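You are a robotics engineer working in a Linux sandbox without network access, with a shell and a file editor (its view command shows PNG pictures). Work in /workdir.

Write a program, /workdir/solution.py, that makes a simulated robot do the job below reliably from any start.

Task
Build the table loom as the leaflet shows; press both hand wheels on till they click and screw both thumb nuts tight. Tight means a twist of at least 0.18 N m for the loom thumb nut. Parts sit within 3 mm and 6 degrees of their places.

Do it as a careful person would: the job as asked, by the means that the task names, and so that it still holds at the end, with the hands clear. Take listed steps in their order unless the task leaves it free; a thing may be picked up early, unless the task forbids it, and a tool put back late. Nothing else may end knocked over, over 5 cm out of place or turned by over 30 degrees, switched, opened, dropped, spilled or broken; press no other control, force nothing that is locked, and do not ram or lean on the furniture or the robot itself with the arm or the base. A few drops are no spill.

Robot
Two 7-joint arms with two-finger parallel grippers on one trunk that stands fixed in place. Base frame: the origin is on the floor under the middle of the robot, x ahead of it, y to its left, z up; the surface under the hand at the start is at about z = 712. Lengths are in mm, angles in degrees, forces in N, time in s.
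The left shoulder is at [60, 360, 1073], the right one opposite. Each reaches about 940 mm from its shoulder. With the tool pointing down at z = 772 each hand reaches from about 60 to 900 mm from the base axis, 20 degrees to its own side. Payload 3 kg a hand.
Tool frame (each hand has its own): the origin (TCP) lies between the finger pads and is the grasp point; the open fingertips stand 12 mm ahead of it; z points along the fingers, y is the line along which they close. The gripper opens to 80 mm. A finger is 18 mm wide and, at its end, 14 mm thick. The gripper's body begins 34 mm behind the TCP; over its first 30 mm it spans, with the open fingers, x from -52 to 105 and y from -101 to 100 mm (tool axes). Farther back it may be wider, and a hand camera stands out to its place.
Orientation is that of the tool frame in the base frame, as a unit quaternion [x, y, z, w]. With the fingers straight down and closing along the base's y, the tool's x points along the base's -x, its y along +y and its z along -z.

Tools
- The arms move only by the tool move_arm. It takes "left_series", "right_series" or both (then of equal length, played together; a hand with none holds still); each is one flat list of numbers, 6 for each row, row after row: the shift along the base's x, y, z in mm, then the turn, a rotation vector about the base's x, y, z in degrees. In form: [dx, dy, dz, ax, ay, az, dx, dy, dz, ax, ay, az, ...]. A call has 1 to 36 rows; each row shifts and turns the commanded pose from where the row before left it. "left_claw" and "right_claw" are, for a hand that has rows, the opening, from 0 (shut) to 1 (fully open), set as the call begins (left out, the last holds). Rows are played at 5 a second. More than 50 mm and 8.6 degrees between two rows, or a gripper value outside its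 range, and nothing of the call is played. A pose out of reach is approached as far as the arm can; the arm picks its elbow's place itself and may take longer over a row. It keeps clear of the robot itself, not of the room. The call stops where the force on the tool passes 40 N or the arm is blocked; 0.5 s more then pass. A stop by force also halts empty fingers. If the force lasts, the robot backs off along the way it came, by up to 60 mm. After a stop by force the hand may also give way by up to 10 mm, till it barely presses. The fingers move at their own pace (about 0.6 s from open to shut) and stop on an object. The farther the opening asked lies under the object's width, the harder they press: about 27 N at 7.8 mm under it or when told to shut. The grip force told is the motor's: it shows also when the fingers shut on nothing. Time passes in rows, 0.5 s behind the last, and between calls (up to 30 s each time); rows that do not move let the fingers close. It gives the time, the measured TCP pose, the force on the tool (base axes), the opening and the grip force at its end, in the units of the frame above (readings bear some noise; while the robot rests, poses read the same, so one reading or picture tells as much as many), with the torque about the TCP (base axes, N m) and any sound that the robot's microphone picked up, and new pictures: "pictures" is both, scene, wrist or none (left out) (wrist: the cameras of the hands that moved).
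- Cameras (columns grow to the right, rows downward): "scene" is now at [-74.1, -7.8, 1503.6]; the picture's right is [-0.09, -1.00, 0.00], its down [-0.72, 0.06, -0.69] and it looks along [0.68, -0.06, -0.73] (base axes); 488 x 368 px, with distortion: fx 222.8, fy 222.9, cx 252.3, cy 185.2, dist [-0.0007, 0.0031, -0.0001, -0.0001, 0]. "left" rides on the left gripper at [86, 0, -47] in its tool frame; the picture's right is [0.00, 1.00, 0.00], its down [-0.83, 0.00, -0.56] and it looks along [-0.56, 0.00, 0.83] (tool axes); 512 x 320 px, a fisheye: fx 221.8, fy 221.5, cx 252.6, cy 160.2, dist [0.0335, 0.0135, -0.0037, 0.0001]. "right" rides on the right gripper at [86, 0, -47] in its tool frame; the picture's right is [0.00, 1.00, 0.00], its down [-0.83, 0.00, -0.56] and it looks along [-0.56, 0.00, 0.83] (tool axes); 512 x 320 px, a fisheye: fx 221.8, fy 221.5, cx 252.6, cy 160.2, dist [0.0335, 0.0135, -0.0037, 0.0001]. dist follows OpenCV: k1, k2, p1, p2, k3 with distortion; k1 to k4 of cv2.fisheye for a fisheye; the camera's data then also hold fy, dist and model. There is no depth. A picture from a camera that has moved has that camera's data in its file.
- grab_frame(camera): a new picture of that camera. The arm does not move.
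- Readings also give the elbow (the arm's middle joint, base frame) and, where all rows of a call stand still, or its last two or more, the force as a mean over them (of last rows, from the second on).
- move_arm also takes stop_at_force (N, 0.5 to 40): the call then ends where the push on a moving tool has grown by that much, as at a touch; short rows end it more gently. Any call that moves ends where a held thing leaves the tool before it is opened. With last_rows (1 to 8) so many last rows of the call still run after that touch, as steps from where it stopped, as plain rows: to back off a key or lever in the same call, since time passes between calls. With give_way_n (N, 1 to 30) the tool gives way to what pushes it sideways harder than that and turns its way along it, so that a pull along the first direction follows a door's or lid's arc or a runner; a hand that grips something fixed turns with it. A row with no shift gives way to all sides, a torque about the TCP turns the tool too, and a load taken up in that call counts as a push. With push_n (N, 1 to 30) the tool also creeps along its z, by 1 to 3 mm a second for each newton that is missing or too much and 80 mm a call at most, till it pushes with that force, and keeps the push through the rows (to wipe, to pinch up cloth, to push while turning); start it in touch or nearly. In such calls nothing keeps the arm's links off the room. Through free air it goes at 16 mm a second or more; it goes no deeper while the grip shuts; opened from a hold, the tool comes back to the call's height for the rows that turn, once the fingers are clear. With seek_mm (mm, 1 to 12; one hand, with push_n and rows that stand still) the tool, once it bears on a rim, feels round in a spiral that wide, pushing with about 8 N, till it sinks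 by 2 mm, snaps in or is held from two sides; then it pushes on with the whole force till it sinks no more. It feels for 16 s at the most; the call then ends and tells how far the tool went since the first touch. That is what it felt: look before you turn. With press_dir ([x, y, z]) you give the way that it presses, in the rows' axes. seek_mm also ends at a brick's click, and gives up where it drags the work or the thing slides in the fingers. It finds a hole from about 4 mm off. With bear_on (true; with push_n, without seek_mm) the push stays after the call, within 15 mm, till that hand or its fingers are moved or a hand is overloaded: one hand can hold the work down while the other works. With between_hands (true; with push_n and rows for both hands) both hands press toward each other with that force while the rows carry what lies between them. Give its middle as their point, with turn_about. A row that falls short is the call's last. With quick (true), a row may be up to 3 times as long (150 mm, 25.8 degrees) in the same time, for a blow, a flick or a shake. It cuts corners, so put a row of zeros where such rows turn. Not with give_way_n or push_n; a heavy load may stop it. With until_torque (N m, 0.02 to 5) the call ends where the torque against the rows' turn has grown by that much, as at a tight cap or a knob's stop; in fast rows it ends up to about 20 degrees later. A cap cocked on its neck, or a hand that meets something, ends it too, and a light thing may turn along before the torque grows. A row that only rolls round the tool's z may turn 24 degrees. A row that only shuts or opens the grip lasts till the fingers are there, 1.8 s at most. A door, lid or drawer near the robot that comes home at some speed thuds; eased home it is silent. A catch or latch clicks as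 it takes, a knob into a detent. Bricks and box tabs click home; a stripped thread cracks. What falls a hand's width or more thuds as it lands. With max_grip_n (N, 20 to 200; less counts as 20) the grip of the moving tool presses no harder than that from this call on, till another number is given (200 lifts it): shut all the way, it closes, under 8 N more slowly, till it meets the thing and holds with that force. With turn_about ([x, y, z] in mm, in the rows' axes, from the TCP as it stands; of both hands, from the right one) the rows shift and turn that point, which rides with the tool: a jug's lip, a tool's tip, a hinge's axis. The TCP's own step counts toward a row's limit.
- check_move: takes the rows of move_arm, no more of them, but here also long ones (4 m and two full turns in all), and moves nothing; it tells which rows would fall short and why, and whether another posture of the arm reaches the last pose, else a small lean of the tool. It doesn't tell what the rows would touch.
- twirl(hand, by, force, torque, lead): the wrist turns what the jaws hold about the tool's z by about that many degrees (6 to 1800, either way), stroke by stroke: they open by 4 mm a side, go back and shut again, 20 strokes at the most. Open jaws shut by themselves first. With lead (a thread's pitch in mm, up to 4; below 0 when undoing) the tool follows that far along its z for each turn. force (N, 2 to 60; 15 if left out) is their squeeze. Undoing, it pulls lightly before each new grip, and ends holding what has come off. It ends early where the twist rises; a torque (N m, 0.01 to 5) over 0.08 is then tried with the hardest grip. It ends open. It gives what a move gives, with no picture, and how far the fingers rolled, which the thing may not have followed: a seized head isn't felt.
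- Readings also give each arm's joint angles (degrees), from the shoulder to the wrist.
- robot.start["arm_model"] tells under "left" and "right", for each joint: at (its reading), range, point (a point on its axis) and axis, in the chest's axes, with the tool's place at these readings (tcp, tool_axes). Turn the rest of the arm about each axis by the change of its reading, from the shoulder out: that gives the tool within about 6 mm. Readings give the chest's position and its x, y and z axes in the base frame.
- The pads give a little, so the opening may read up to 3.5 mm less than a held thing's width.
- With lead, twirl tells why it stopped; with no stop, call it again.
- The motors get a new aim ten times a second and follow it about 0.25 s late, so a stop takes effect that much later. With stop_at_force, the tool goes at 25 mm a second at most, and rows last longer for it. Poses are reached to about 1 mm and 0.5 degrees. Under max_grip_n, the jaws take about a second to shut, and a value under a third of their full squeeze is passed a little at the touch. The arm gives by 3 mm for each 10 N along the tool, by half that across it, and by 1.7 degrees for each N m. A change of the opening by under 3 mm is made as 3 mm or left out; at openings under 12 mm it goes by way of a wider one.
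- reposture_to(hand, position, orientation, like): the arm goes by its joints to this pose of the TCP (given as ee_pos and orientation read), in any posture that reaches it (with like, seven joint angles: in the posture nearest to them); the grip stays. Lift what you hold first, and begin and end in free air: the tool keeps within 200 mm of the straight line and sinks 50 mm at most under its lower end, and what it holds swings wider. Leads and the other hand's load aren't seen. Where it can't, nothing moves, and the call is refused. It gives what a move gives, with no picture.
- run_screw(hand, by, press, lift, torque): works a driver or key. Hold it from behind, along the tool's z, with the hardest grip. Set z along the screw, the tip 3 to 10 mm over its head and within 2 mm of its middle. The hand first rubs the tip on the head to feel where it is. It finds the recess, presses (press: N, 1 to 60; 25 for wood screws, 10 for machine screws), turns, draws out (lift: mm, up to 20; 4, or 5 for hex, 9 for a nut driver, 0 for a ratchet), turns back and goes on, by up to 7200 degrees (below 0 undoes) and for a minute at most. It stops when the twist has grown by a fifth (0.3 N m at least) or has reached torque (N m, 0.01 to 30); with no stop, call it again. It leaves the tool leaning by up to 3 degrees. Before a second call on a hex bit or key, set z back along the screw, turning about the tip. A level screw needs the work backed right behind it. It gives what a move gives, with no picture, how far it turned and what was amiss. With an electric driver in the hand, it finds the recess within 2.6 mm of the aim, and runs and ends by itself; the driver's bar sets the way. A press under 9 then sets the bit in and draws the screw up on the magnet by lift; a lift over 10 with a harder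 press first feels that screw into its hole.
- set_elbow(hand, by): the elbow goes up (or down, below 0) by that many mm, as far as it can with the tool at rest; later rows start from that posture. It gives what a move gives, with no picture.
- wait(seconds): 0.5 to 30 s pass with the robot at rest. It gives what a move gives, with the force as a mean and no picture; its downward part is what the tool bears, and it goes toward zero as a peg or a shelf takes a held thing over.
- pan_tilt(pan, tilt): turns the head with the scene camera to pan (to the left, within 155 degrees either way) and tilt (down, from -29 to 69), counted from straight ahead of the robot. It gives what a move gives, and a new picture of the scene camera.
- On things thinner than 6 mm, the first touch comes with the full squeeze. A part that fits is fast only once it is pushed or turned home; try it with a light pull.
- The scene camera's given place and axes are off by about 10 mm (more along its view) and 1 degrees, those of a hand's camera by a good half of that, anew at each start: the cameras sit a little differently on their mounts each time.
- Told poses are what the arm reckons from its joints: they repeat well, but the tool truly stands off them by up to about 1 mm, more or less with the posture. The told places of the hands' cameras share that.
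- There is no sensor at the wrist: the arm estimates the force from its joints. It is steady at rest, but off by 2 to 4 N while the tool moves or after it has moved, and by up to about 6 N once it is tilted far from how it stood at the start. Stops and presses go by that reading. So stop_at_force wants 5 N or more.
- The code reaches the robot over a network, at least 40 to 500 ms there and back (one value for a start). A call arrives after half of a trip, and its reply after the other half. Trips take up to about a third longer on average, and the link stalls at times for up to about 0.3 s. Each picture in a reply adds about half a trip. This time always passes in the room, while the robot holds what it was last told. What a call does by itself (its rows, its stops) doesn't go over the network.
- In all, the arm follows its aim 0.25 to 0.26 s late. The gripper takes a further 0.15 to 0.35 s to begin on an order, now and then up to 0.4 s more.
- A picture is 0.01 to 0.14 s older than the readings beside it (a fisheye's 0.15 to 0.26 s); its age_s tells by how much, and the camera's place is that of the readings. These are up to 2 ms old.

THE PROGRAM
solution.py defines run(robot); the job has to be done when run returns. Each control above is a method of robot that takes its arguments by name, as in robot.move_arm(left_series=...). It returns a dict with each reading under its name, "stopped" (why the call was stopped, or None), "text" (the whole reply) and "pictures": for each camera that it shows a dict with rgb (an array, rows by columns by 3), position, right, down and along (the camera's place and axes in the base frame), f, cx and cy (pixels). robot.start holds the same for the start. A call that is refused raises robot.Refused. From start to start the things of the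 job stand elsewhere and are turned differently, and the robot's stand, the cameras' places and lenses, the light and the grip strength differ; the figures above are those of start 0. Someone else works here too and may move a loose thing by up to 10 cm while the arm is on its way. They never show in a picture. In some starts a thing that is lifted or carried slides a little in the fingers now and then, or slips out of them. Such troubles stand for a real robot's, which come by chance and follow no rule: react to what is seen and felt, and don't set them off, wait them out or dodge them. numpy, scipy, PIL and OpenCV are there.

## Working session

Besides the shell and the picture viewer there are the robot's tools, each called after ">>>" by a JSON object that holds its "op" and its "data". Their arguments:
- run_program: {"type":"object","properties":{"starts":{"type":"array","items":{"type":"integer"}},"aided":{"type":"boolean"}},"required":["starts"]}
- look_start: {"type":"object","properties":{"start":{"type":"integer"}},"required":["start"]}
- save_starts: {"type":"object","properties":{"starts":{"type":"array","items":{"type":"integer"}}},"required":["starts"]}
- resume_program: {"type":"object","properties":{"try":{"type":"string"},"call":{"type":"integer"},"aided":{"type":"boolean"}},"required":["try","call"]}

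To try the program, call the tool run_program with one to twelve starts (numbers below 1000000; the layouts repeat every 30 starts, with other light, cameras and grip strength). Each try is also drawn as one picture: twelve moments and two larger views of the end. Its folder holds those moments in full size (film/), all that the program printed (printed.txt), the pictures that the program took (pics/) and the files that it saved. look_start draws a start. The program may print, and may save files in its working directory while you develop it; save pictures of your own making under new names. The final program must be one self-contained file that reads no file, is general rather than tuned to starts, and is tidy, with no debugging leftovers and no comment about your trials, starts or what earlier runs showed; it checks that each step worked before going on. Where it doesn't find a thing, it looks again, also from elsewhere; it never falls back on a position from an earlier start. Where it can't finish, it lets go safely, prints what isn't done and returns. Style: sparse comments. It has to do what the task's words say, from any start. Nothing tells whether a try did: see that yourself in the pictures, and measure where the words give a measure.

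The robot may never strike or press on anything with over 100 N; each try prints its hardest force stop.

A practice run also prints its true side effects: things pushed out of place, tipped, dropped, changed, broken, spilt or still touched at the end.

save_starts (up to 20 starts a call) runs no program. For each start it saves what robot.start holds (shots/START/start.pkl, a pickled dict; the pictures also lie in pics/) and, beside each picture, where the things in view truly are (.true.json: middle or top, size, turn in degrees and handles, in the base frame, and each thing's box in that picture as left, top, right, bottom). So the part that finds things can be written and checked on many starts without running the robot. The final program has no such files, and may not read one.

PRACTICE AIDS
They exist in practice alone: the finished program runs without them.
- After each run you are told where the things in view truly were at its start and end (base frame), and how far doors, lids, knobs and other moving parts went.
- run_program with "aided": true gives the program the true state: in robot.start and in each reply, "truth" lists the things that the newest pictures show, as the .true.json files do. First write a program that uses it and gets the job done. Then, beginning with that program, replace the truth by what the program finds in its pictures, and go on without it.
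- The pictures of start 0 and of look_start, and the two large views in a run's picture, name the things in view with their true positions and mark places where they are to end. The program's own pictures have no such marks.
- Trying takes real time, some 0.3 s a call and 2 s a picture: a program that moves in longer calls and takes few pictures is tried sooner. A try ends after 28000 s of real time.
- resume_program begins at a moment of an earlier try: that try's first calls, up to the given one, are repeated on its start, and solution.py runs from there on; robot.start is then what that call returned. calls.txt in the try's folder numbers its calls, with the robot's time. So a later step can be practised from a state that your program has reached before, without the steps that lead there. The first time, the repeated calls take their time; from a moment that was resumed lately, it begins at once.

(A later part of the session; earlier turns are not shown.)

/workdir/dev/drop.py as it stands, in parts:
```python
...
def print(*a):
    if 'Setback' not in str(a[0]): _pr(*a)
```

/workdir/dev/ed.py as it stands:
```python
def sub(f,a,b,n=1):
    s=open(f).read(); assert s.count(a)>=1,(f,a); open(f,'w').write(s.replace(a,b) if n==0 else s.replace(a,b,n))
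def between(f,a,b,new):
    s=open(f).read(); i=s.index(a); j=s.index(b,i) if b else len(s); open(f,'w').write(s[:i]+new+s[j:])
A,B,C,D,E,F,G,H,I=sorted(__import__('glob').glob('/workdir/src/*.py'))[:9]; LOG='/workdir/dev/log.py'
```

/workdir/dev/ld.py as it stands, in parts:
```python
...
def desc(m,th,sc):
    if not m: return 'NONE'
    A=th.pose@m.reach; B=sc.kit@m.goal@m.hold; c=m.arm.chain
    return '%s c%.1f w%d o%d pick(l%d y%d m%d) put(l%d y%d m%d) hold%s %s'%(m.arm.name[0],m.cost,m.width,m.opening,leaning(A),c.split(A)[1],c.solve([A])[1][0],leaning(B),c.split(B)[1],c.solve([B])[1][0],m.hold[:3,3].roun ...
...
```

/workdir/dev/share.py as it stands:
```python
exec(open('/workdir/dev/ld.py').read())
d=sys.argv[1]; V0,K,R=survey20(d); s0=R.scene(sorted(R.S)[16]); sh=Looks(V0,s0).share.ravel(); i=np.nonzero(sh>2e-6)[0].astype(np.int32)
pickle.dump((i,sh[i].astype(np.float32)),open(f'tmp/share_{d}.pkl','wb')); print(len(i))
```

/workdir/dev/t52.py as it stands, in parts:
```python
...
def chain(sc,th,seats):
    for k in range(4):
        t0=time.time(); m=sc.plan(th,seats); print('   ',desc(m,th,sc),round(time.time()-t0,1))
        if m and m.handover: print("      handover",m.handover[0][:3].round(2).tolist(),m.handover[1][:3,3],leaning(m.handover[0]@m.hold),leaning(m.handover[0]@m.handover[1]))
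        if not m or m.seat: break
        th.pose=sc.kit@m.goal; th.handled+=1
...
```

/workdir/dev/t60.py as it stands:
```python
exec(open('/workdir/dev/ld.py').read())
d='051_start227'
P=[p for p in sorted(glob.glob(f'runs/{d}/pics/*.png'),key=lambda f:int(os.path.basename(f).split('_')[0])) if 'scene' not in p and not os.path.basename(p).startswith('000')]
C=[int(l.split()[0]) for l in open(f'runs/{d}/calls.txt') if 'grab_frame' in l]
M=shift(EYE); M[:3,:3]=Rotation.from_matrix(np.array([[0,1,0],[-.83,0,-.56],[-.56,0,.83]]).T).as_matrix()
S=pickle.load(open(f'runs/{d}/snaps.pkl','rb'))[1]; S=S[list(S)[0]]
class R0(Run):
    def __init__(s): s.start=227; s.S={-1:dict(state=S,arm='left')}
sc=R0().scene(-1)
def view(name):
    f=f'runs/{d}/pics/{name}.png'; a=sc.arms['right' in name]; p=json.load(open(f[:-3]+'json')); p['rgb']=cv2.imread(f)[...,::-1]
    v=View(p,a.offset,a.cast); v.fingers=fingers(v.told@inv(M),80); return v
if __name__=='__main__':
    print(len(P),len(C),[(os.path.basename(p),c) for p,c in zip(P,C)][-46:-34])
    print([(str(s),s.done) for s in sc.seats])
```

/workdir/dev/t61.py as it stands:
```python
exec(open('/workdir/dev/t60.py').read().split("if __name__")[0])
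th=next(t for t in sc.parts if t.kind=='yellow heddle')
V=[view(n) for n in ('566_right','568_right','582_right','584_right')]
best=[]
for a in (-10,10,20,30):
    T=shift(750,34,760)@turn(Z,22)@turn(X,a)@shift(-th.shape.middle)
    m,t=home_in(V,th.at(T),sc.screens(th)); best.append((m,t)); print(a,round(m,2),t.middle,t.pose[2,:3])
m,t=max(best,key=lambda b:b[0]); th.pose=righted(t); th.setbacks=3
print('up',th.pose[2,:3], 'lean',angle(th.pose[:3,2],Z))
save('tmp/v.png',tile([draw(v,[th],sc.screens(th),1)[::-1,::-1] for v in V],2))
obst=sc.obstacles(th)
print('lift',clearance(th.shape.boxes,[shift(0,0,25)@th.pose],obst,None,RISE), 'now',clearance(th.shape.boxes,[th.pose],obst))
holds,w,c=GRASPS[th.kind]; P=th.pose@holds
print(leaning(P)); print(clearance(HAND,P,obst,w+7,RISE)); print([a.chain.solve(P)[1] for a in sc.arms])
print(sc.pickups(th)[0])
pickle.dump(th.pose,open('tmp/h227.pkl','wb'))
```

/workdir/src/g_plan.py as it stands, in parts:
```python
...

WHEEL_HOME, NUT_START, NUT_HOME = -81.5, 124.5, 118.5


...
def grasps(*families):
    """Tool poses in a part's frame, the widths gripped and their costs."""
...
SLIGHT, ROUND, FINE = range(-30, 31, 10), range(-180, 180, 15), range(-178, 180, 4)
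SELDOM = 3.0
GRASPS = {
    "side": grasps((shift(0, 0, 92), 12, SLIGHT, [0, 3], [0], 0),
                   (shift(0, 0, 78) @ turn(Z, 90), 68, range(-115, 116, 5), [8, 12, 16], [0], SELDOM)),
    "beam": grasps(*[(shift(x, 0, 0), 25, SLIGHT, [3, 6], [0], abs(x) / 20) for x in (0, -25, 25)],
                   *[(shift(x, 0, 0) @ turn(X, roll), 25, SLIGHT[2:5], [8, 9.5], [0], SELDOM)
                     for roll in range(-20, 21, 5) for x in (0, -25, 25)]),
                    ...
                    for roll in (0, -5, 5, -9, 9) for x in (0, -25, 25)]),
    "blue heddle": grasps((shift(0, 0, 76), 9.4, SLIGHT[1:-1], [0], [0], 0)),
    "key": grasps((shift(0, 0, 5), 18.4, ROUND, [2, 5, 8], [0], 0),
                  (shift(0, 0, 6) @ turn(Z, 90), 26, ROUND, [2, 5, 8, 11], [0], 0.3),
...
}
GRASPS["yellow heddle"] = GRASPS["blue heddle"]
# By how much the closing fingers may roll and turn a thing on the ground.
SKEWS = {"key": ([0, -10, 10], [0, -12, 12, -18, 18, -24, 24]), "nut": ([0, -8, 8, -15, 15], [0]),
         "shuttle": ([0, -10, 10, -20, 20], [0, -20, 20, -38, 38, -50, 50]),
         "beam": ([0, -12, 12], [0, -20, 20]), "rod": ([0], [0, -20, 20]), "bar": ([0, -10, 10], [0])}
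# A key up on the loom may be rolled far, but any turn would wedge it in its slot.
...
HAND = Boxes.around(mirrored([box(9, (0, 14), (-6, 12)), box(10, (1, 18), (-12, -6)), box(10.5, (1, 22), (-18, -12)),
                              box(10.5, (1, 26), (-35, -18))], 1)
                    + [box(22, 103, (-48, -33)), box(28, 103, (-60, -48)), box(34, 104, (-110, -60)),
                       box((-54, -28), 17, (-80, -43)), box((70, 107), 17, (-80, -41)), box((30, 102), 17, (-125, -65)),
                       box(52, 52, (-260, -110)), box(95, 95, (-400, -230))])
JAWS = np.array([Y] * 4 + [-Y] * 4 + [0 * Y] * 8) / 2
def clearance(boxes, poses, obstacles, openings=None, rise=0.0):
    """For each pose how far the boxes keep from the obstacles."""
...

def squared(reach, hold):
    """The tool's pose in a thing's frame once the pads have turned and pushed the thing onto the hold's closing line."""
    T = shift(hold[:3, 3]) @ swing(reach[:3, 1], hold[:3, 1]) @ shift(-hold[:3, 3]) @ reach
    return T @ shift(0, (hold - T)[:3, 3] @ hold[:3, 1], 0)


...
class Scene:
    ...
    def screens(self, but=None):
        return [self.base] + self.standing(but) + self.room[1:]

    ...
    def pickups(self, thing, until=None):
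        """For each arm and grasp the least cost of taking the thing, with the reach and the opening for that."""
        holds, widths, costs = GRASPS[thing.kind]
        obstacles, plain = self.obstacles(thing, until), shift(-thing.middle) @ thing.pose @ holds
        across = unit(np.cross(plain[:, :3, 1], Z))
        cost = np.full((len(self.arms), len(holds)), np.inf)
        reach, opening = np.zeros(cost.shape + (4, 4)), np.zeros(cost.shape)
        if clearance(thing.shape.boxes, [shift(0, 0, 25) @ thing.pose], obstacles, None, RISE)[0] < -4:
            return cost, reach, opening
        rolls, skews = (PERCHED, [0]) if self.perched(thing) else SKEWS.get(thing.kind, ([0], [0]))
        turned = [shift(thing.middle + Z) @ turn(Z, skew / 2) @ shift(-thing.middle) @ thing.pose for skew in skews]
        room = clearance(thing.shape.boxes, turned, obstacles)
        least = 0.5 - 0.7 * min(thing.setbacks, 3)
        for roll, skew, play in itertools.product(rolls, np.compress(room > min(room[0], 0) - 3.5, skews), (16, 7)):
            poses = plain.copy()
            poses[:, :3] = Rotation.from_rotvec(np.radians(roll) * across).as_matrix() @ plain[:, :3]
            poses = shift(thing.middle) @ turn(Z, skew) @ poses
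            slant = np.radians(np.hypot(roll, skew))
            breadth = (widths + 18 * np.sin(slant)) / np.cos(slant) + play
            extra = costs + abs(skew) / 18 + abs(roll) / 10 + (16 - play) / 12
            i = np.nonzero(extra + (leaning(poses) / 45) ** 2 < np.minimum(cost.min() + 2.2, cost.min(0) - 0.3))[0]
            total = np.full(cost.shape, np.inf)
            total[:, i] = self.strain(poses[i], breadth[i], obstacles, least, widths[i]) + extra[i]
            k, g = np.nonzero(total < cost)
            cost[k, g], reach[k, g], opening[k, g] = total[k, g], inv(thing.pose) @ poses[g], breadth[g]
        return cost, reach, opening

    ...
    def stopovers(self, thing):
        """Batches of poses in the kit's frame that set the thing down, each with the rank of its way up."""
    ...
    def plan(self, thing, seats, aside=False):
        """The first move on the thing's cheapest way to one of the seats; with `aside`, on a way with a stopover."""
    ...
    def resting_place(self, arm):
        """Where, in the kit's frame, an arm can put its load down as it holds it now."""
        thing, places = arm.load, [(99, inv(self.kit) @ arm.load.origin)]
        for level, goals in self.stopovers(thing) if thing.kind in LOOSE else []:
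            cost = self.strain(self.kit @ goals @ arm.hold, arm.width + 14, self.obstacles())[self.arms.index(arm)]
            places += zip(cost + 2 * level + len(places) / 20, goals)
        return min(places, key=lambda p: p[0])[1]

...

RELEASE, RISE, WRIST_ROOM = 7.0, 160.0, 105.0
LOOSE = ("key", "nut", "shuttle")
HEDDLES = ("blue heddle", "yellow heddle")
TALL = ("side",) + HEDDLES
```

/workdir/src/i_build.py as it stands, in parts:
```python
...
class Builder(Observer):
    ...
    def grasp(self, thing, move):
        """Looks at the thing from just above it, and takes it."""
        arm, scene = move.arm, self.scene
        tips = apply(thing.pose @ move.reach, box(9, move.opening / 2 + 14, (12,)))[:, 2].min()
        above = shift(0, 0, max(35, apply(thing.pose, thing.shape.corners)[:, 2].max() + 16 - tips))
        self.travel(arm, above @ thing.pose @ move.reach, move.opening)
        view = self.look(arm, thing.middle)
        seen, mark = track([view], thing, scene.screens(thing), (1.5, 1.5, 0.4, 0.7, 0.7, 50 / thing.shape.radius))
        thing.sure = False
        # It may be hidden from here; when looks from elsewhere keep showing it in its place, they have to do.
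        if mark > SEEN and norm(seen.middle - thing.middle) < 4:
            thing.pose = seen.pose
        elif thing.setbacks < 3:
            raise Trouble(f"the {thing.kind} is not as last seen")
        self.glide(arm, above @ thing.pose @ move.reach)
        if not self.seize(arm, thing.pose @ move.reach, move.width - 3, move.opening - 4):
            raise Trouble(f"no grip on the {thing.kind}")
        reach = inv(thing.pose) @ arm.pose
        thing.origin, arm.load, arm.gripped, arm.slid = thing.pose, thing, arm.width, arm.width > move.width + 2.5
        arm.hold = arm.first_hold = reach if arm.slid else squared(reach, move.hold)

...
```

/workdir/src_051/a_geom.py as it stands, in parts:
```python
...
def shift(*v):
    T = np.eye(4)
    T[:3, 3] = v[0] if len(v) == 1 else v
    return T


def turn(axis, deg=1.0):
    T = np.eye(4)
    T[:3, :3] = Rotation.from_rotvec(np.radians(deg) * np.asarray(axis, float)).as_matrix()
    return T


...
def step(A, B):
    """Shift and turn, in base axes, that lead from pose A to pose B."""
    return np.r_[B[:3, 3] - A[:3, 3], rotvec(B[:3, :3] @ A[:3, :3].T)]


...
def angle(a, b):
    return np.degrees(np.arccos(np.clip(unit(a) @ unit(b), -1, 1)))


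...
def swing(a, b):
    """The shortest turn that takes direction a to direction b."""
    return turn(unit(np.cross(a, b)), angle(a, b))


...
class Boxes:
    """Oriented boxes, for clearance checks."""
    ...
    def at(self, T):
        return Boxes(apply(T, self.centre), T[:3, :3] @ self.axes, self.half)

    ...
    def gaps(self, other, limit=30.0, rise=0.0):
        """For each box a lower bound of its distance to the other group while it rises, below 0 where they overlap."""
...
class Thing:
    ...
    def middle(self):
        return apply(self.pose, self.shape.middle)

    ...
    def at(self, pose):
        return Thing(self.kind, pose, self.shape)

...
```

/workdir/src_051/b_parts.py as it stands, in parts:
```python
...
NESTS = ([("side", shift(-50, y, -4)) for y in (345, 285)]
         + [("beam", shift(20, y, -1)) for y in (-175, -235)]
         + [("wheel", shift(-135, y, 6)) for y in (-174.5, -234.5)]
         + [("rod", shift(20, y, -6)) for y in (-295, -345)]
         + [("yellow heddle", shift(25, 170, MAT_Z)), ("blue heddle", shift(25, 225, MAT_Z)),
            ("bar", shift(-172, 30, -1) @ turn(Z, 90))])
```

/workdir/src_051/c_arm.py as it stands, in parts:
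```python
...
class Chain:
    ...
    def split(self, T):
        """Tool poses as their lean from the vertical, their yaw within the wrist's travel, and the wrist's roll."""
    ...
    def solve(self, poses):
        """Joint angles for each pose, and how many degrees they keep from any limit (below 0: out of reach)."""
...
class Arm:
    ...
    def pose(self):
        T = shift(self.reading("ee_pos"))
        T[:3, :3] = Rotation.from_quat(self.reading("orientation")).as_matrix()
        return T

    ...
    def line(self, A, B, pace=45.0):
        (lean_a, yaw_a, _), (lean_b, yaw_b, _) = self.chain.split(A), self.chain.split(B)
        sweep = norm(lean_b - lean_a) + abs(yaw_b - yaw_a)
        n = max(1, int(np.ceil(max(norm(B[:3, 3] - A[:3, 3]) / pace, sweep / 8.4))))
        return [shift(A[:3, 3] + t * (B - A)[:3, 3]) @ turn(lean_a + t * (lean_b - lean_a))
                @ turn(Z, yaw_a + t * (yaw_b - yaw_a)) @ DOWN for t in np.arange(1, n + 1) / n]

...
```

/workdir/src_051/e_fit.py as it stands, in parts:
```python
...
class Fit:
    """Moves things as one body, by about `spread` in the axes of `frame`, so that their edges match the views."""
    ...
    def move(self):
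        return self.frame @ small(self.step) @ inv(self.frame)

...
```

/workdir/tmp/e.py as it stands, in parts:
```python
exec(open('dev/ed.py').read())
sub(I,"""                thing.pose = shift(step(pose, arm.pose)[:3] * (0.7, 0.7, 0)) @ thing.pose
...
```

View /workdir/tmp/v.png

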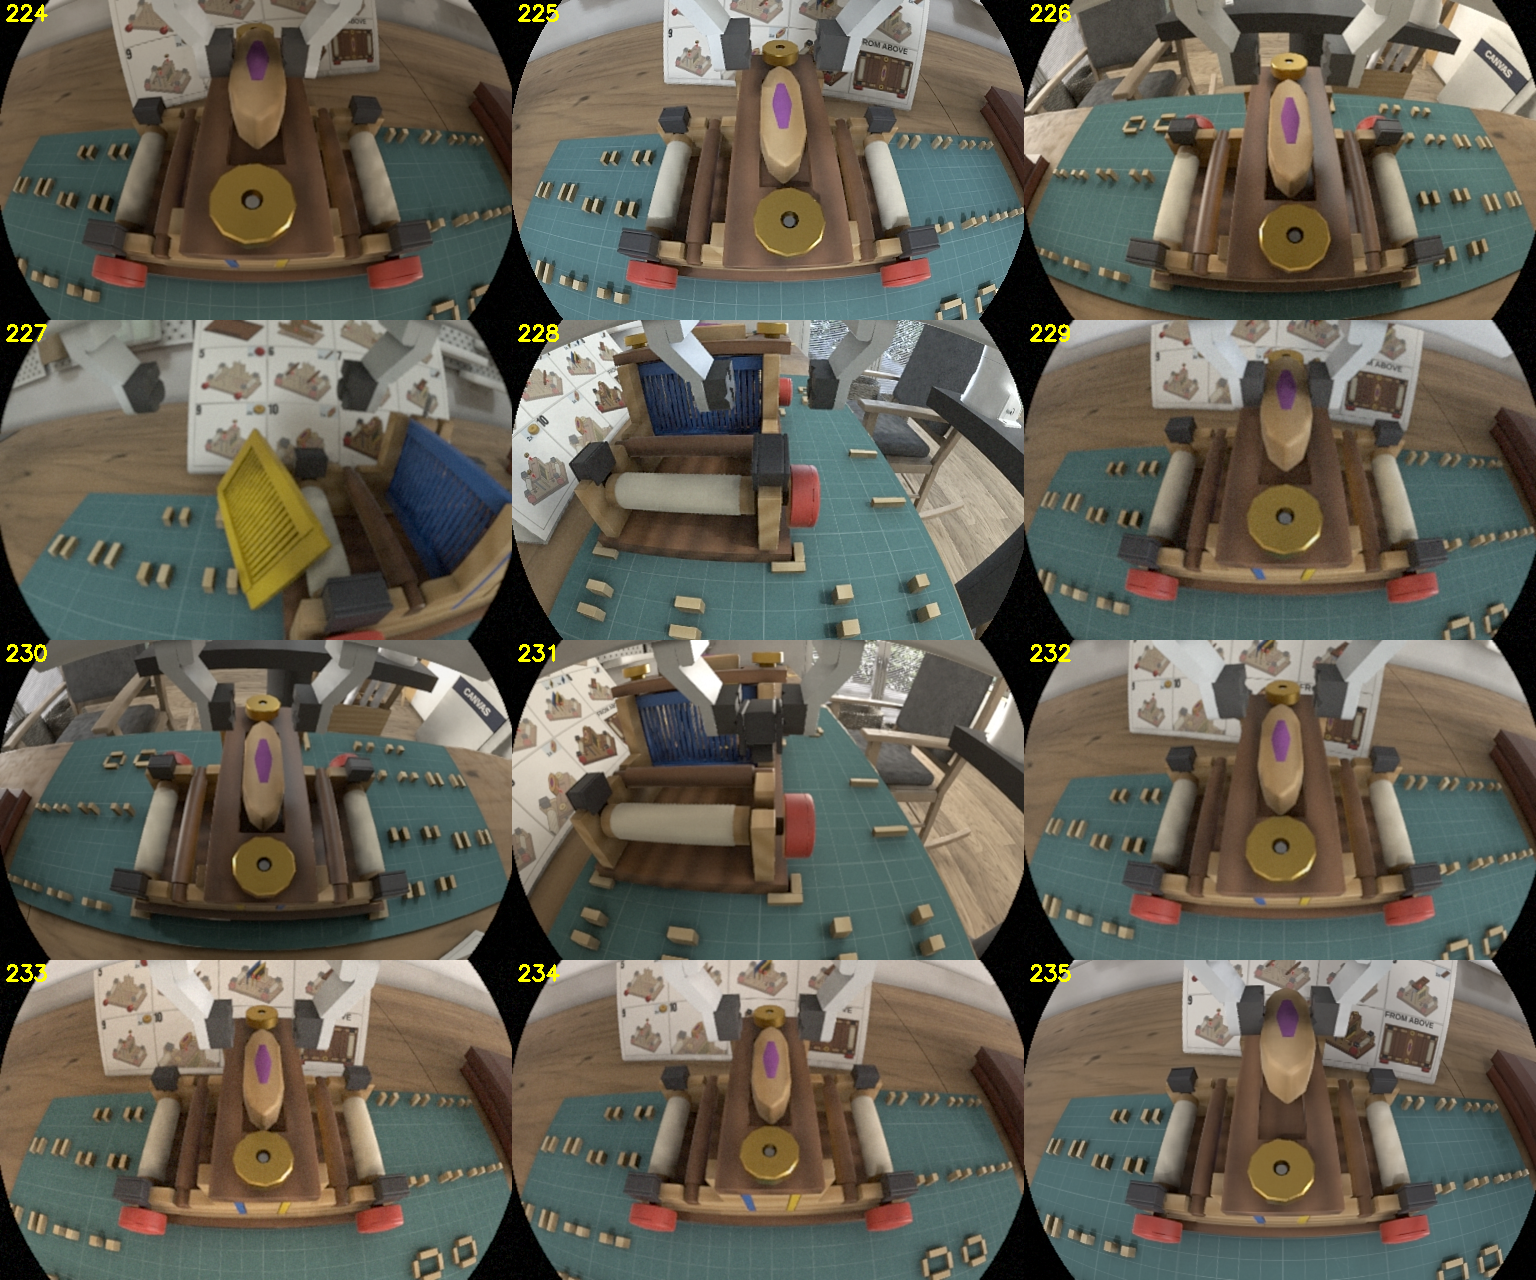

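```bash
cd /workdir && export OMP_NUM_THREADS=1 OPENBLAS_NUM_THREADS=1 && python3 dev/fake.py 051_start233 700 18 && cat > dev/t63.py <<'E'
src=open('/workdir/dev/t60.py').read().split("if __name__=='")[0].replace('051_start227','051_start233').replace('s.start=227','s.start=233')
exec(src)
for f,c in list(zip(P,C))[16::5]:
    v=view(os.path.basename(f)[:-4]); out=[]
    for fixed in ([sc.mat]+sc.holders,[sc.base]):
        fit=Fit([v],fixed,[t for t in sc.screens() if t not in fixed and c>350],shift(sc.kit[:3,3]),(3,3,.7,0,0,.6),1500)
        out.append((round(fit.support,2),fit.count,step(sc.kit,fit.move@sc.kit)[[0,1,5]].round(1).tolist()))
    print(c,os.path.basename(f),*out)
E
python3 dev/t63.py
```

```text
8 0.6190997525337203 [ 714.69 -160.04  733.05]
8 0.6153191165326759 [ 715.26 -159.81  732.62]
36 046_right.png (0.33, 661, [-0.3, -0.4, 0.1]) (0.74, 229, [-0.3, 0.3, 0.1])
57 072_right.png (0.39, 794, [-0.1, -0.8, -0.0]) (0.69, 65, [0.1, -0.7, 0.0])
76 096_right.png (0.28, 723, [0.0, 0.5, 0.0]) (0.58, 438, [-0.1, -0.3, 0.1])
100 123_right.png (0.23, 644, [-0.6, -0.3, -0.1]) (0.25, 420, [-1.9, 0.1, 0.0])
128 154_right.png (0.29, 765, [-0.2, 0.0, -0.0]) (0.36, 446, [0.4, 0.1, 0.1])
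149 178_right.png (0.46, 737, [-0.2, -0.1, 0.0]) (0.74, 76, [-0.1, 0.2, 0.0])
175 207_left.png (0.55, 588, [-1.0, -0.3, -0.1]) (0.0, 0, [0.0, 0.0, 0.0])
193 226_left.png (0.39, 734, [-0.4, -0.0, -0.1]) (0.27, 414, [0.6, 0.2, 0.3])
215 251_left.png (0.42, 685, [0.6, 1.7, 0.2]) (0.34, 384, [0.3, 1.1, -0.1])
240 278_right.png (0.41, 659, [0.7, -0.8, 0.1]) (0.26, 207, [0.5, 0.6, 0.0])
260 299_right.png (0.46, 305, [-0.2, -0.9, -0.1]) (0.0, 0, [0.0, 0.0, 0.0])
280 320_right.png (0.37, 628, [-0.7, -0.1, 0.1]) (0.57, 39, [0.8, -0.7, 0.0])
307 349_right.png (0.37, 729, [0.3, -0.2, 0.1]) (0.26, 514, [0.7, -0.6, -0.0])
353 397_right.png (0.42, 464, [3.9, -0.4, -0.4]) (0.64, 172, [4.4, -0.1, -0.7])
408 454_right.png (0.32, 476, [3.3, -0.6, -0.5]) (0.59, 118, [5.8, 2.4, -0.3])
429 476_right.png (0.55, 358, [3.3, -0.5, -0.4]) (0.87, 71, [6.0, 0.0, -0.3])
459 507_right.png (0.42, 549, [3.8, -0.6, -0.4]) (0.77, 76, [6.1, -0.1, -0.6])
486 535_right.png (0.36, 334, [3.9, 2.4, -0.6]) (0.61, 99, [4.7, -0.1, -0.7])
505 554_right.png (0.52, 636, [4.6, -0.9, -0.7]) (0.57, 134, [4.8, -1.9, -0.3])
522 572_right.png (0.57, 441, [3.6, -0.7, -0.5]) (0.23, 13, [3.9, 0.0, 0.1])
610 664_right.png (0.61, 651, [3.7, -1.3, -0.5]) (0.64, 124, [4.9, -0.0, -0.4])
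695 752_right.png (0.5, 523, [4.0, -0.7, -0.5]) (0.54, 138, [4.1, -0.0, -0.3])
723 780_right.png (0.61, 650, [3.6, -1.1, -0.6]) (0.45, 113, [5.1, -2.0, -0.5])
```

```bash
cd /workdir && export OMP_NUM_THREADS=1 OPENBLAS_NUM_THREADS=1 && python3 - <<'E'
exec(open('dev/ed.py').read())
sub(G,'''GRASPS["yellow heddle"] = GRASPS["blue heddle"]
''','')
sub(G,'''    "blue heddle": grasps((shift(0, 0, 76), 9.4, SLIGHT[1:-1], [0], [0], 0)),
''','''    **dict.fromkeys(HEDDLES, grasps((shift(0, 0, RAIL), 9.4, SLIGHT[1:-1], [0], [0], 0))),
''')
sub(G,'''RELEASE, RISE, WRIST_ROOM = 7.0, 160.0, 105.0
LOOSE = ("key", "nut", "shuttle")
HEDDLES = ("blue heddle", "yellow heddle")
TALL = ("side",) + HEDDLES
''','')
sub(G,'''WHEEL_HOME, NUT_START, NUT_HOME = -81.5, 124.5, 118.5
''','''WHEEL_HOME, NUT_START, NUT_HOME, RAIL = -81.5, 124.5, 118.5, 76.0
RELEASE, RISE, WRIST_ROOM = 7.0, 160.0, 105.0
LOOSE = ("key", "nut", "shuttle")
HEDDLES = ("blue heddle", "yellow heddle")
TALL = ("side",) + HEDDLES
''')
sub(G,'''"bar": ([0, -10, 10], [0])}''','''"bar": ([0, -10, 10], [0]),
         **dict.fromkeys(HEDDLES, ([0, -10, 10, -16, 16, -22, 22], [0]))}''')
sub(G,'''def squared(reach, hold):
    """The tool's pose in a thing's frame once the pads have turned and pushed the thing onto the hold's closing line."""
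    T = shift(hold[:3, 3]) @ swing(reach[:3, 1], hold[:3, 1]) @ shift(-hold[:3, 3]) @ reach
''','''def squared(reach, hold, on_edge):
    """The tool's pose in a thing's frame once the pads have turned and pushed the thing onto the hold's closing line."""
    pivot = hold[:3, 3] * (1, 1, not on_edge)
    T = shift(pivot) @ swing(reach[:3, 1], hold[:3, 1]) @ shift(-pivot) @ reach
''')
sub(G,'''        obstacles, plain = self.obstacles(thing, until), shift(-thing.middle) @ thing.pose @ holds
''','''        # A leaning heddle is tipped up about its bottom edge.
        on_edge = thing.kind in HEDDLES
        pivot = thing.pose[:3, 3] if on_edge else thing.middle
        obstacles, plain = self.obstacles(thing, until), shift(-pivot) @ thing.pose @ holds
''')
sub(G,'''            poses = shift(thing.middle) @ turn(Z, skew) @ poses
''','''            poses = shift(pivot) @ turn(Z, skew) @ poses
''')
sub(G,'''            breadth = (widths + 18 * np.sin(slant)) / np.cos(slant) + play
            extra = costs + abs(skew) / 18 + abs(roll) / 10 + (16 - play) / 12
''','''            breadth = (widths + (2 * RAIL if on_edge else 18) * np.sin(slant)) / np.cos(slant) + play
            extra = costs + abs(skew) / 18 + abs(roll) / 10 + (16 - play) / 12
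            if on_edge and roll:
                extra[np.abs(poses[:, 2, 1]) > np.abs(plain[:, 2, 1]) - 0.1] = np.inf
''')
sub(G,'''        for level, goals in self.stopovers(thing) if thing.kind in LOOSE else []:
''','''        astray = thing.kind in LOOSE or thing.kind in HEDDLES and angle(thing.origin[:3, 2], Z) > 8
        for level, goals in self.stopovers(thing) if astray else []:
''')
sub(I,"squared(reach, move.hold)","squared(reach, move.hold, thing.kind in HEDDLES)")
E
grep -n "squared" src/*.py dev/log.py; tail -5 src/g_plan.py | cut -c1-100
cat >> dev/t61.py <<'E'
seats=[s for s in sc.seats if s.kind==th.kind]
m=sc.plan(th,seats); print(desc(m,th,sc)); print(squared(m.reach,m.hold,True).round(2),m.hold.round(2))
print('gap',clearance(HAND,[th.pose@m.reach],obst,min(m.opening,80),RISE),clearance(HAND,[th.pose@m.reach],th.boxes,min(m.opening,80),RISE))
for kind,T in NESTS:
    if kind==th.kind:
        for a in (0,3,-6,12,-20,20,-30,30,40,-40):
            th.pose=sc.kit@shift(0,0,abs(a)/3)@T@turn(X,a); th.setbacks=0; t=time.time(); print(a,desc(sc.plan(th,seats),th,sc),round(time.time()-t,1))
E
python3 dev/t61.py
```

```text
src/g_plan.py:107:def squared(reach, hold, on_edge):
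src/i_build.py:59:        arm.hold = arm.first_hold = reach if arm.slid else squared(reach, move.hold, thing.kind in HEDDLES)
                    cost = hold_cost[h, m] + press_cost[p, j] + np.maximum(62 - apart, 0) ** 2 / 800
                    ways += [(cost[n], self.arms[h], holds[m], self.arms[p], presses[j[n]]) for n in
        return [way[1:] for way in sorted(ways, key=lambda w: w[0])]


-10 0.74 [752.93  25.19 755.5 ] [0.11 0.24 0.96]
10 1.36 [748.75  34.22 761.51] [0.11 0.51 0.85]
20 0.97 [750.95  30.67 758.36] [0.11 0.4  0.91]
30 1.36 [748.75  34.22 761.51] [0.11 0.51 0.85]
up [0.11 0.51 0.85] lean 31.81519727965771
lift [12.01] now [-1.09]
[33.11 31.05 31.82 35.21 40.59 40.59 35.21 31.82 31.05 33.11]
[-12.92 -24.05 -33.21 -37.81 -46.64 -46.64 -37.81 -33.21 -24.05 -12.92]
[array([-1.  , -1.  , -1.  , -1.  ,  7.45,  7.41, -1.  , -1.  , -1.  , -1.  ]), array([-1.  ,  9.39, 19.64, 25.32, 29.02, 16.63, 15.57, 16.19,  9.39, -1.  ])]
[[inf inf inf inf inf inf inf inf inf inf]
 [inf inf inf inf inf inf inf inf inf inf]]
NONETraceback (most recent call last):
  File "/workdir/dev/t61.py", line 18, in <module>
    m=sc.plan(th,seats); print(desc(m,th,sc)); print(squared(m.reach,m.hold,True).round(2),m.hold.round(2))
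                                                             ^^^^^^^
AttributeError: 'NoneType' object has no attribute 'reach'
```

```bash
cd /workdir && export OMP_NUM_THREADS=1 OPENBLAS_NUM_THREADS=1 && cat > dev/t64.py <<'E'
exec(open('/workdir/dev/t60.py').read().split("if __name__=='")[0])
th=next(t for t in sc.parts if t.kind=='yellow heddle'); th.pose=pickle.load(open('tmp/h227.pkl','rb')); print(th.pose.round(2))
obst=sc.obstacles(th); holds,w,c=GRASPS[th.kind]
for roll in (0,-10,-16,-22,-27,-32):
    for op in (25,50,65,80):
        Pz=th.pose@turn(X,roll)@holds
        print(roll,op,clearance(HAND,Pz,obst,op,RISE).round(0)[:5],clearance(HAND,Pz,th.boxes,op,RISE).round(0)[:5],sc.arms[1].chain.solve(Pz)[1].round())
Pz=th.pose@turn(X,-22)@holds[2]
B=Boxes(HAND.centre+JAWS*78,HAND.axes,HAND.half).at(Pz)
for t in sc.screens(th):
    g=B.gaps(t.boxes,16,RISE)
    if g.min()<5: print(t.kind,t.middle.round(),g.round())
E
python3 dev/t64.py
```

```text
[[  0.94  -0.32   0.07 746.08]
 [  0.31   0.79  -0.52  54.88]
 [  0.11   0.51   0.85 727.95]
 [  0.     0.     0.     1.  ]]
0 25 [-13. -24. -33. -38. -47.] [-2. -2. -1. -2. -2.] [-1.  9. 20. 25. 29. 17. 16. 16.  9. -1.]
0 50 [-14. -24. -33. -38. -47.] [8. 9. 9. 9. 8.] [-1.  9. 20. 25. 29. 17. 16. 16.  9. -1.]
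0 65 [-14. -24. -33. -38. -47.] [15. 15. 16. 15. 15.] [-1.  9. 20. 25. 29. 17. 16. 16.  9. -1.]
0 80 [-15. -24. -33. -38. -47.] [16. 16. 16. 16. 16.] [-1.  9. 20. 25. 29. 17. 16. 16.  9. -1.]
-10 25 [-13. -17. -18. -20. -25.] [-11. -11. -10. -11. -11.] [-1. 10. 20. 26. 29. 23. 23. 20. 10. -1.]
-10 50 [-13. -17. -18. -20. -25.] [0. 1. 1. 1. 0.] [-1. 10. 20. 26. 29. 23. 23. 20. 10. -1.]
-10 65 [-13. -17. -18. -20. -25.] [7. 8. 8. 8. 7.] [-1. 10. 20. 26. 29. 23. 23. 20. 10. -1.]
-10 80 [-13. -17. -18. -20. -25.] [14. 15. 15. 15. 14.] [-1. 10. 20. 26. 29. 23. 23. 20. 10. -1.]
-16 25 [-5. -5. -5. -5. -9.] [-12. -12. -12. -12. -12.] [-1. 10. 20. 26. 29. 29. 26. 20. 10. -1.]
-16 50 [-5. -5. -5. -5. -9.] [-5. -5. -4. -5. -5.] [-1. 10. 20. 26. 29. 29. 26. 20. 10. -1.]
-16 65 [-6. -5. -5. -5. -9.] [2. 3. 3. 3. 2.] [-1. 10. 20. 26. 29. 29. 26. 20. 10. -1.]
-16 80 [-8. -6. -6. -8. -9.] [10. 10. 10. 10. 10.] [-1. 10. 20. 26. 29. 29. 26. 20. 10. -1.]
-22 25 [ 9.  9.  9.  9. -5.] [-5. -5. -5. -5. -5.] [-1.  8. 19. 25. 29. 29. 25. 19.  8. -1.]
-22 50 [ 2.  4.  4.  5. -5.] [-11. -10. -10. -10. -11.] [-1.  8. 19. 25. 29. 29. 25. 19.  8. -1.]
-22 65 [-1. -1. -1. -2. -5.] [-3. -3. -3. -3. -3.] [-1.  8. 19. 25. 29. 29. 25. 19.  8. -1.]
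-22 80 [-4. -3. -3. -5. -7.] [4. 4. 5. 4. 4.] [-1.  8. 19. 25. 29. 29. 25. 19.  8. -1.]
-27 25 [16. 16. 16. 15. -2.] [0. 0. 1. 0. 0.] [-1.  6. 18. 24. 28. 28. 24. 18.  6. -1.]
-27 50 [ 9.  9.  7.  9. -2.] [-11. -10.  -9. -10. -11.] [-1.  6. 18. 24. 28. 28. 24. 18.  6. -1.]
-27 65 [ 4.  4.  4.  4. -2.] [-8. -8. -7. -8. -8.] [-1.  6. 18. 24. 28. 28. 24. 18.  6. -1.]
-27 80 [-0. -0. -1. -3. -4.] [-1. -1. -1. -1. -1.] [-1.  6. 18. 24. 28. 28. 24. 18.  6. -1.]
-32 25 [16. 16. 16. 16.  2.] [6. 6. 7. 6. 6.] [-1. -1. 17. 24. 28. 28. 24. 17. -1. -1.]
-32 50 [14. 11. 11. 13.  2.] [-5. -5. -4. -5. -5.] [-1. -1. 17. 24. 28. 28. 24. 17. -1. -1.]
-32 65 [10.  9. 10. 10.  2.] [-8. -7. -6. -7. -8.] [-1. -1. 17. 24. 28. 28. 24. 17. -1. -1.]
-32 80 [3. 3. 2. 2. 2.] [-6. -5. -4. -5. -6.] [-1. -1. 17. 24. 28. 28. 24. 17. -1. -1.]
side [ 774. -110.  790.] [16 16 16 16  0 16 16 16  9  8  9 16 16 16 16 16]
key [774. -10. 784.] [16 16 16 16 -3  2  7 13 16 16 16 16 16 16 16 16]
```

```bash
cd /workdir && export OMP_NUM_THREADS=1 OPENBLAS_NUM_THREADS=1 && cat > dev/t64.py <<'E'
exec(open('/workdir/dev/t60.py').read().split("if __name__=='")[0])
th=next(t for t in sc.parts if t.kind=='yellow heddle'); th.pose=pickle.load(open('tmp/h227.pkl','rb'))
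obst=sc.obstacles(th); holds,w,c=GRASPS[th.kind]
for x in (-45,-30,-15,15,30,45):
  for roll,op in ((-16,62),(-22,78)):
        Pz=th.pose@turn(X,roll)@shift(x,0,0)@holds[:10]
        print(x,roll,op,clearance(HAND,Pz,obst,op,RISE).round(0),sc.arms[1].chain.solve(Pz)[1].round())
E
python3 dev/t64.py
```

```text
-45 -16 62 [ -6.  -9. -11. -15. -24. -24. -15. -11.  -9.  -6.] [13. 22. 28. 33. 36. 31. 29. 28. 22. 13.]
-45 -22 78 [  0.   1.   1.  -4. -10. -10.  -4.   1.   1.   0.] [11. 22. 28. 32. 35. 35. 32. 28. 22. 11.]
-30 -16 62 [ -6.  -6.  -8. -15. -19. -19. -15.  -8.  -6.  -6.] [ 5. 19. 26. 30. 34. 31. 29. 26. 19.  5.]
-30 -22 78 [ 1.  3.  3. -1. -5. -5. -1.  3.  3.  1.] [ 1. 18. 25. 30. 33. 33. 30. 25. 18.  1.]
-15 -16 62 [ -6.  -6.  -6. -10. -14. -14. -10.  -6.  -6.  -6.] [-1. 15. 23. 28. 31. 31. 28. 23. 15. -1.]
-15 -22 78 [3. 4. 4. 3. 0. 0. 3. 4. 4. 3.] [-1. 14. 22. 28. 31. 31. 28. 22. 14. -1.]
15 -16 62 [ -9.  -9.  -9.  -9. -10.  -9.  -9.  -9.  -9.  -9.] [-1. -1. 16. 23. 27. 27. 23. 16. -1. -1.]
15 -22 78 [-9. -9. -9. -9. -9. -9. -9. -9. -9. -9.] [-1. -1. 15. 22. 27. 27. 22. 15. -1. -1.]
30 -16 62 [-5. -4. -4. -6. -6. -6. -6. -4. -4. -5.] [-1. -1. 11. 20. 24. 24. 20. 11. -1. -1.]
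30 -22 78 [-5. -4. -4. -4. -4. -4. -4. -4. -4. -5.] [-1. -1. 10. 19. 24. 24. 19. 10. -1. -1.]
45 -16 62 [ 7.  9.  7. -4. -6. -6. -4.  7.  9.  7.] [-1. -1.  1. 16. 21. 21. 16.  1. -1. -1.]
45 -22 78 [7. 9. 9. 8. 7. 7. 8. 9. 9. 7.] [-1. -1. -1. 15. 21. 21. 15. -1. -1. -1.]
```

```bash
cd /workdir && export OMP_NUM_THREADS=1 OPENBLAS_NUM_THREADS=1 && python3 - <<'E'
exec(open('dev/ed.py').read())
sub(G,'''    **dict.fromkeys(HEDDLES, grasps((shift(0, 0, RAIL), 9.4, SLIGHT[1:-1], [0], [0], 0))),
''','''    **dict.fromkeys(HEDDLES, grasps(*[(shift(x, 0, RAIL), 9.4, SLIGHT[1:-1], [0], [0], SELDOM * abs(x) / 16)
                                      for x in (0, -16, 16, -32, 32)])),
''')
E
python3 dev/t61.py | tail -24
```

```text
       16.06, 10.34, -1.  , -1.  ])]
[[ inf  inf  inf  inf  inf  inf  inf  inf  inf  inf 6.42 5.98 6.   6.24  inf  inf 6.24 6.   5.98 6.42  inf  inf  inf  inf  inf  inf  inf  inf  inf  inf 9.6  9.17 9.11
   inf  inf  inf  inf  inf  inf  inf  inf  inf  inf  inf  inf  inf  inf  inf  inf  inf]
 [ inf  inf  inf  inf  inf  inf  inf  inf  inf  inf  inf 6.01 5.99 6.22  inf  inf 6.22 5.99 6.01  inf  inf  inf  inf  inf  inf  inf  inf  inf  inf  inf 9.91 9.17 9.1
   inf  inf  inf  inf  inf  inf  inf  inf  inf  inf  inf  inf  inf  inf  inf  inf  inf]]
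r c7.0 w9 o87 pick(l11 y21 m23) put(l0 y0 m34) hold[-16.   0.  76.] yellow heddle
[[ -1.     0.     0.   -16.02]
 [  0.     1.     0.     0.  ]
 [ -0.     0.    -1.    75.85]
 [  0.     0.     0.     1.  ]] [[ -1.   0.   0. -16.]
 [  0.   1.   0.   0.]
 [ -0.   0.  -1.  76.]
 [  0.   0.   0.   1.]]
gap [3.18] [5.09]
0 r c1.8 w9 o25 pick(l0 y0 m6) put(l0 y0 m32) hold[ 0.  0. 76.] yellow heddle 0.1
3 r c1.6 w9 o25 pick(l3 y0 m10) put(l0 y0 m32) hold[ 0.  0. 76.] yellow heddle 0.1
-6 r c2.6 w9 o25 pick(l11 y0 m12) put(l9 y0 m36) hold[ 0.  0. 76.] yellow heddle 0.1
12 r c1.8 w9 o25 pick(l12 y0 m17) put(l0 y0 m32) hold[ 0.  0. 76.] yellow heddle 0.3
-20 l c2.8 w9 o25 pick(l22 y1 m33) put(l9 y0 m12) hold[ 0.  0. 76.] yellow heddle 0.1
20 r c2.6 w9 o52 pick(l10 y0 m16) put(l0 y0 m32) hold[ 0.  0. 76.] yellow heddle 0.3
-30 l c3.0 w9 o25 pick(l31 y2 m34) put(l9 y0 m12) hold[ 0.  0. 76.] yellow heddle 0.1
30 r c3.9 w9 o87 pick(l8 y0 m15) put(l0 y0 m32) hold[ 0.  0. 76.] yellow heddle 0.3
40 r c8.8 w9 o87 pick(l18 y0 m23) put(l0 y0 m34) hold[-16.   0.  76.] yellow heddle 0.2
-40 l c3.4 w9 o25 pick(l41 y3 m34) put(l9 y0 m12) hold[ 0.  0. 76.] yellow heddle 0.1
```

```bash
cd /workdir && export OMP_NUM_THREADS=1 OPENBLAS_NUM_THREADS=1 && cat mk.py && python3 dev/fake.py 051_start227 535 13 && python3 mk.py stop=bar resume=051_start227:535 && grep -n "STOP" dev/log.py | head
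```

```text
# python3 mk.py [final] [stop=word] [resume=run:call] [extra=file]
import sys,glob,pickle,base64
a=dict((x+'=').split('=')[:2] for x in sys.argv[1:])
s='\n'.join(open(f).read() for f in sorted(glob.glob('/workdir/src/*.py')))
if 'final' not in a:
    R=None
    if 'resume' in a:
        d,n=a['resume'].split(':'); st=pickle.load(open(f'/workdir/runs/{d}/snaps.pkl','rb'))[1]
        import os,numpy as np
        fn=f'/workdir/tmp/share_{d}.pkl'
        if not os.path.exists(fn): os.system(f'python3 /workdir/dev/share.py {d}')
        st[int(n)]['share']=pickle.load(open(fn,'rb'))
        R=base64.b64encode(pickle.dumps((int(n),st[int(n)]))).decode()
    s+='\nSTOP=%r\nRESUME=%r\n'%(a.get('stop'),R)+open('/workdir/dev/am.py').read()+open('/workdir/dev/log.py').read()
    if 'extra' in a: s+=open(a['extra']).read()
open('/workdir/solution.py','w').write(s); compile(s,'s','exec')
8 0.6068854495503541 [ 714.91 -110.75  733.15]
8 0.5749593933145369 [ 713.93 -109.78  733.03]
128:    if STOP and STOP in str(seat): raise KeyboardInterrupt
```

>>> {"op": "resume_program", "data": {"try": "051_start227", "call": 535, "aided": true}}

```text
start 227: the program ran to its end; ended at 1161 s after 35 calls; force stops 0; side effects: none; picture: runs/052_start227/film.png
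truly, at the start (base frame, mm): loom side middle [665.0, 235.0, 784.0], turned 0.0 degrees; loom side middle [665.0, 175.0, 784.0], turned 0.0 degrees; loom beam middle [728.0, -284.0, 731.0], turned -90.0 degrees; loom rod middle [735.0, -404.0, 726.0], turned -90.0 degrees; blue heddle middle [740.0, 115.0, 757.0], turned -90.0 degrees; loom beam middle [727.0, -344.0, 731.0], turned -90.0 degrees; loom rod middle [735.0, -454.0, 726.0], turned -90.0 degrees; yellow heddle middle [740.0, 60.0, 757.0], turned -90.0 degrees; bearing key middle [704.0, 284.0, 725.0], turned -134.0 degrees; bearing key middle [501.0, 175.0, 725.0], turned 29.0 degrees; bearing key middle [593.0, 30.0, 731.0], turned -10.0 degrees; bearing key middle [514.0, 133.0, 731.0], turned -101.0 degrees; loom top bar middle [543.0, -80.0, 731.0], turned 0.0 degrees; loom shuttle middle [511.0, -313.0, 726.0], turned 93.0 degrees; loom hand wheel middle [580.0, -284.0, 738.0], turned -90.0 degrees; loom thumb nut middle [582.0, -225.0, 724.0], turned -32.0 degrees
truly, at the end (base frame, mm): loom side middle [777.0, -110.0, 788.0], turned 90.0 degrees; loom side middle [657.0, -110.0, 788.0], turned -90.0 degrees; loom beam middle [710.0, -10.0, 762.0], turned -90.0 degrees; loom rod middle [718.0, -48.0, 774.0], turned -90.0 degrees; blue heddle middle [718.0, -94.0, 791.0], turned -90.0 degrees; loom beam middle [710.0, -210.0, 762.0], turned -90.0 degrees; loom rod middle [718.0, -172.0, 774.0], turned -90.0 degrees; yellow heddle middle [717.0, -126.0, 791.0], turned -90.0 degrees; bearing key middle [777.0, -10.0, 783.0], turned 90.0 degrees; bearing key middle [657.0, -10.0, 783.0], turned 90.0 degrees; bearing key middle [776.0, -210.0, 783.0], turned -90.0 degrees; bearing key middle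 [657.0, -210.0, 783.0], turned -90.0 degrees; loom top bar middle [543.0, -80.0, 731.0], turned 0.0 degrees; loom shuttle middle [511.0, -313.0, 726.0], turned 93.0 degrees; loom hand wheel middle [636.0, -10.0, 762.0], turned -90.0 degrees; loom thumb nut middle [582.0, -225.0, 724.0], turned -32.0 degrees
Setback: the yellow heddle is not as last seen.
Setback: lost the yellow heddle.
```

```bash
cd /workdir && W=170 ./L 052_start227 545 600 | cut -c1-170 | tail -50
```

```text
545 home_in (v543,v545) yellow heddle[25.7 170.0 30.2] yellow heddle[29.1 148.6 33.7] mark 0.90 TRUE err[-5.8 4.7 6.4] yaw 16.0/112 tilt 24.3/32
545 home_in (v545,v543) yellow heddle[23.9 170.2 25.9] yellow heddle[30.1 150.2 33.2] mark 0.89 TRUE err[-4.8 6.3 5.9] yaw 18.0/112 tilt 19.7/32
545 home_in (v545,v543) yellow heddle[10.7 170.0 30.2] yellow heddle[25.6 150.3 36.3] mark 0.87 TRUE err[-9.4 6.3 9.0] yaw 14.5/112 tilt 21.6/32
545 home_in (v543,v545) yellow heddle[40.7 170.0 30.2] yellow heddle[52.4 152.6 30.8] mark 0.73 TRUE err[17.4 8.8 3.5] yaw 11.7/112 tilt 22.7/32
545 home_in (v543) yellow heddle[25.7 153.3 26.5] yellow heddle[34.1 144.2 28.5] mark 1.37 TRUE err[-0.8 0.3 1.2] yaw 18.1/112 tilt 31.7/32
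545 home_in (v543) yellow heddle[25.7 139.7 16.1] yellow heddle[26.4 135.9 18.4] mark 0.64 TRUE err[-8.5 -8.0 -8.9] yaw 19.3/112 tilt 44.5/32
545 home_in (v543,v545) yellow heddle[23.8 153.5 22.2] yellow heddle[34.0 144.2 28.3] mark 1.39 TRUE err[-0.9 0.3 1.0] yaw 18.2/112 tilt 31.8/32
545 home_in (v543) yellow heddle[23.8 139.9 11.8] yellow heddle[34.6 139.7 13.5] mark 1.02 TRUE err[-0.3 -4.1 -13.8] yaw 17.5/112 tilt 46.3/32
545 home_in (v543) yellow heddle[39.7 142.4 27.0] yellow heddle[35.3 136.7 28.4] mark 0.90 TRUE err[0.4 -7.2 1.1] yaw 19.9/112 tilt 9.0/32
545 home_in (v543) yellow heddle[35.6 142.8 25.5] yellow heddle[48.1 150.7 21.1] mark 1.02 TRUE err[13.1 6.9 -6.2] yaw 19.8/112 tilt 148.2/32
545 home_in (v543) yellow heddle[34.3 144.0 27.9] yellow heddle[34.2 144.3 28.1] mark 1.36 TRUE err[-0.8 0.4 0.8] yaw 18.2/112 tilt 31.7/32
545 adopt -> True 1.39yellow heddle[34.0 144.2 28.3] 1.37yellow heddle[34.1 144.2 28.5] 1.36yellow heddle[34.2 144.3 28.1] 1.02yellow heddle[34.6 139.7 13.5]
545 carry yellow heddle[34.0 144.2 28.3] (yellow heddle)
545 inspect yellow heddle[34.0 144.2 28.3]
547 track yellow heddle (v547) mark 1.43 [-0.2 -0.1 -0.1 -0.6 -0.4 -0.2] TRUE err[-0.8 0.1 0.9] yaw 18.1/112 tilt 31.2/32
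549 track yellow heddle (v547,v549) mark 1.54 [-0.4 0.4 -0.5 -0.4 -0.2 -0.2] TRUE err[-0.8 0.2 1.1] yaw 18.0/112 tilt 31.4/32
549 inspect -> yellow heddle[33.7 144.6 27.7] up[0.1 0.5 0.9]TRUE err[-0.8 0.2 1.1] yaw 18.0/112 tilt 31.4/32
549 plan -> r c7.4 w9 o87 pick(l11 y21 m22) put(l0 y0 m34) hold[-16.0 0 76.0] yellow heddle
549 grasp yellow heddle[33.7 144.6 27.7] move
549 wound right False [-13.0, 61.0, 51.0, 87.0, -49.0, 37.0, -11.0] [18.0, 45.0, 11.0, 90.0, 11.0, 28.0, -44.0]
551 track yellow heddle (v551) mark 1.24 [0.3 -0.3 -0.1 0.1 0 0] TRUE err[-0.8 0.3 1.0] yaw 18.1/112 tilt 31.5/32
552 . r [726.7 35.1 800.1] F [0.4 1.5 0.7] w 80.0 
554 . r [725.9 34.7 824.2] F [0.9 0.9 0.5] w 9.4 
554 put right [0 -16.0 20.0] [0 0 88.0]
558 gauge yellow heddle v558 marks 1.59 1.59 1.72 [0.2 -0.2 -0.2 0.3 0 0.2]   TRUE err[-1.1 0.1 1.3] yaw 0/90 tilt 0.5/0
560 gauge yellow heddle v560 marks 1.56 1.53 1.67 [-0.5 -0.4 -0.1 0.2 0 -0.1]   TRUE err[-0.9 0.1 0.7] yaw 0.1/90 tilt 0.2/0
561 . r [701.5 -126.2 918.9] F [0 0.7 0.8] w 9.4 
562 . r [701.8 -126.5 910.4] F [0.5 0.3 0.3] w 9.4 
563 . r [705.9 -126.4 910.3] F [0.3 -0.5 0.8] w 9.4 
564 . r [700.8 -126.3 905.5] F [0.6 0.8 0.5] w 9.4 
564 hook -> free
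565 . r [699.6 -125.9 847.5] F [0.7 1.2 1.0] w 9.4 
566 . r [699.0 -126.8 835.6] F [1.2 1.7 0.8] w 9.4 
566 thread -> free
567 . r [699.9 -126.2 828.9] F [0.1 0.8 1.4] w 9.4 touch
567 lower -> True miss[-0.1 0.2 -0.1 0 0.1 0]
570 track yellow heddle (v570) mark 1.21 [-0.8 0.1 0 0.1 -0.1 -0.2] TRUE err[-1.5 0.2 1.7] yaw 179.8/90 tilt 0.2/0
570 track yellow heddle (v570) mark 1.23 [-2.9 -0.1 1.6 0 0.8 0] TRUE err[-3.6 0 3.3] yaw 0/90 tilt 0.8/0
570 shows_seated -> True
570 ===== bar
570 END
```

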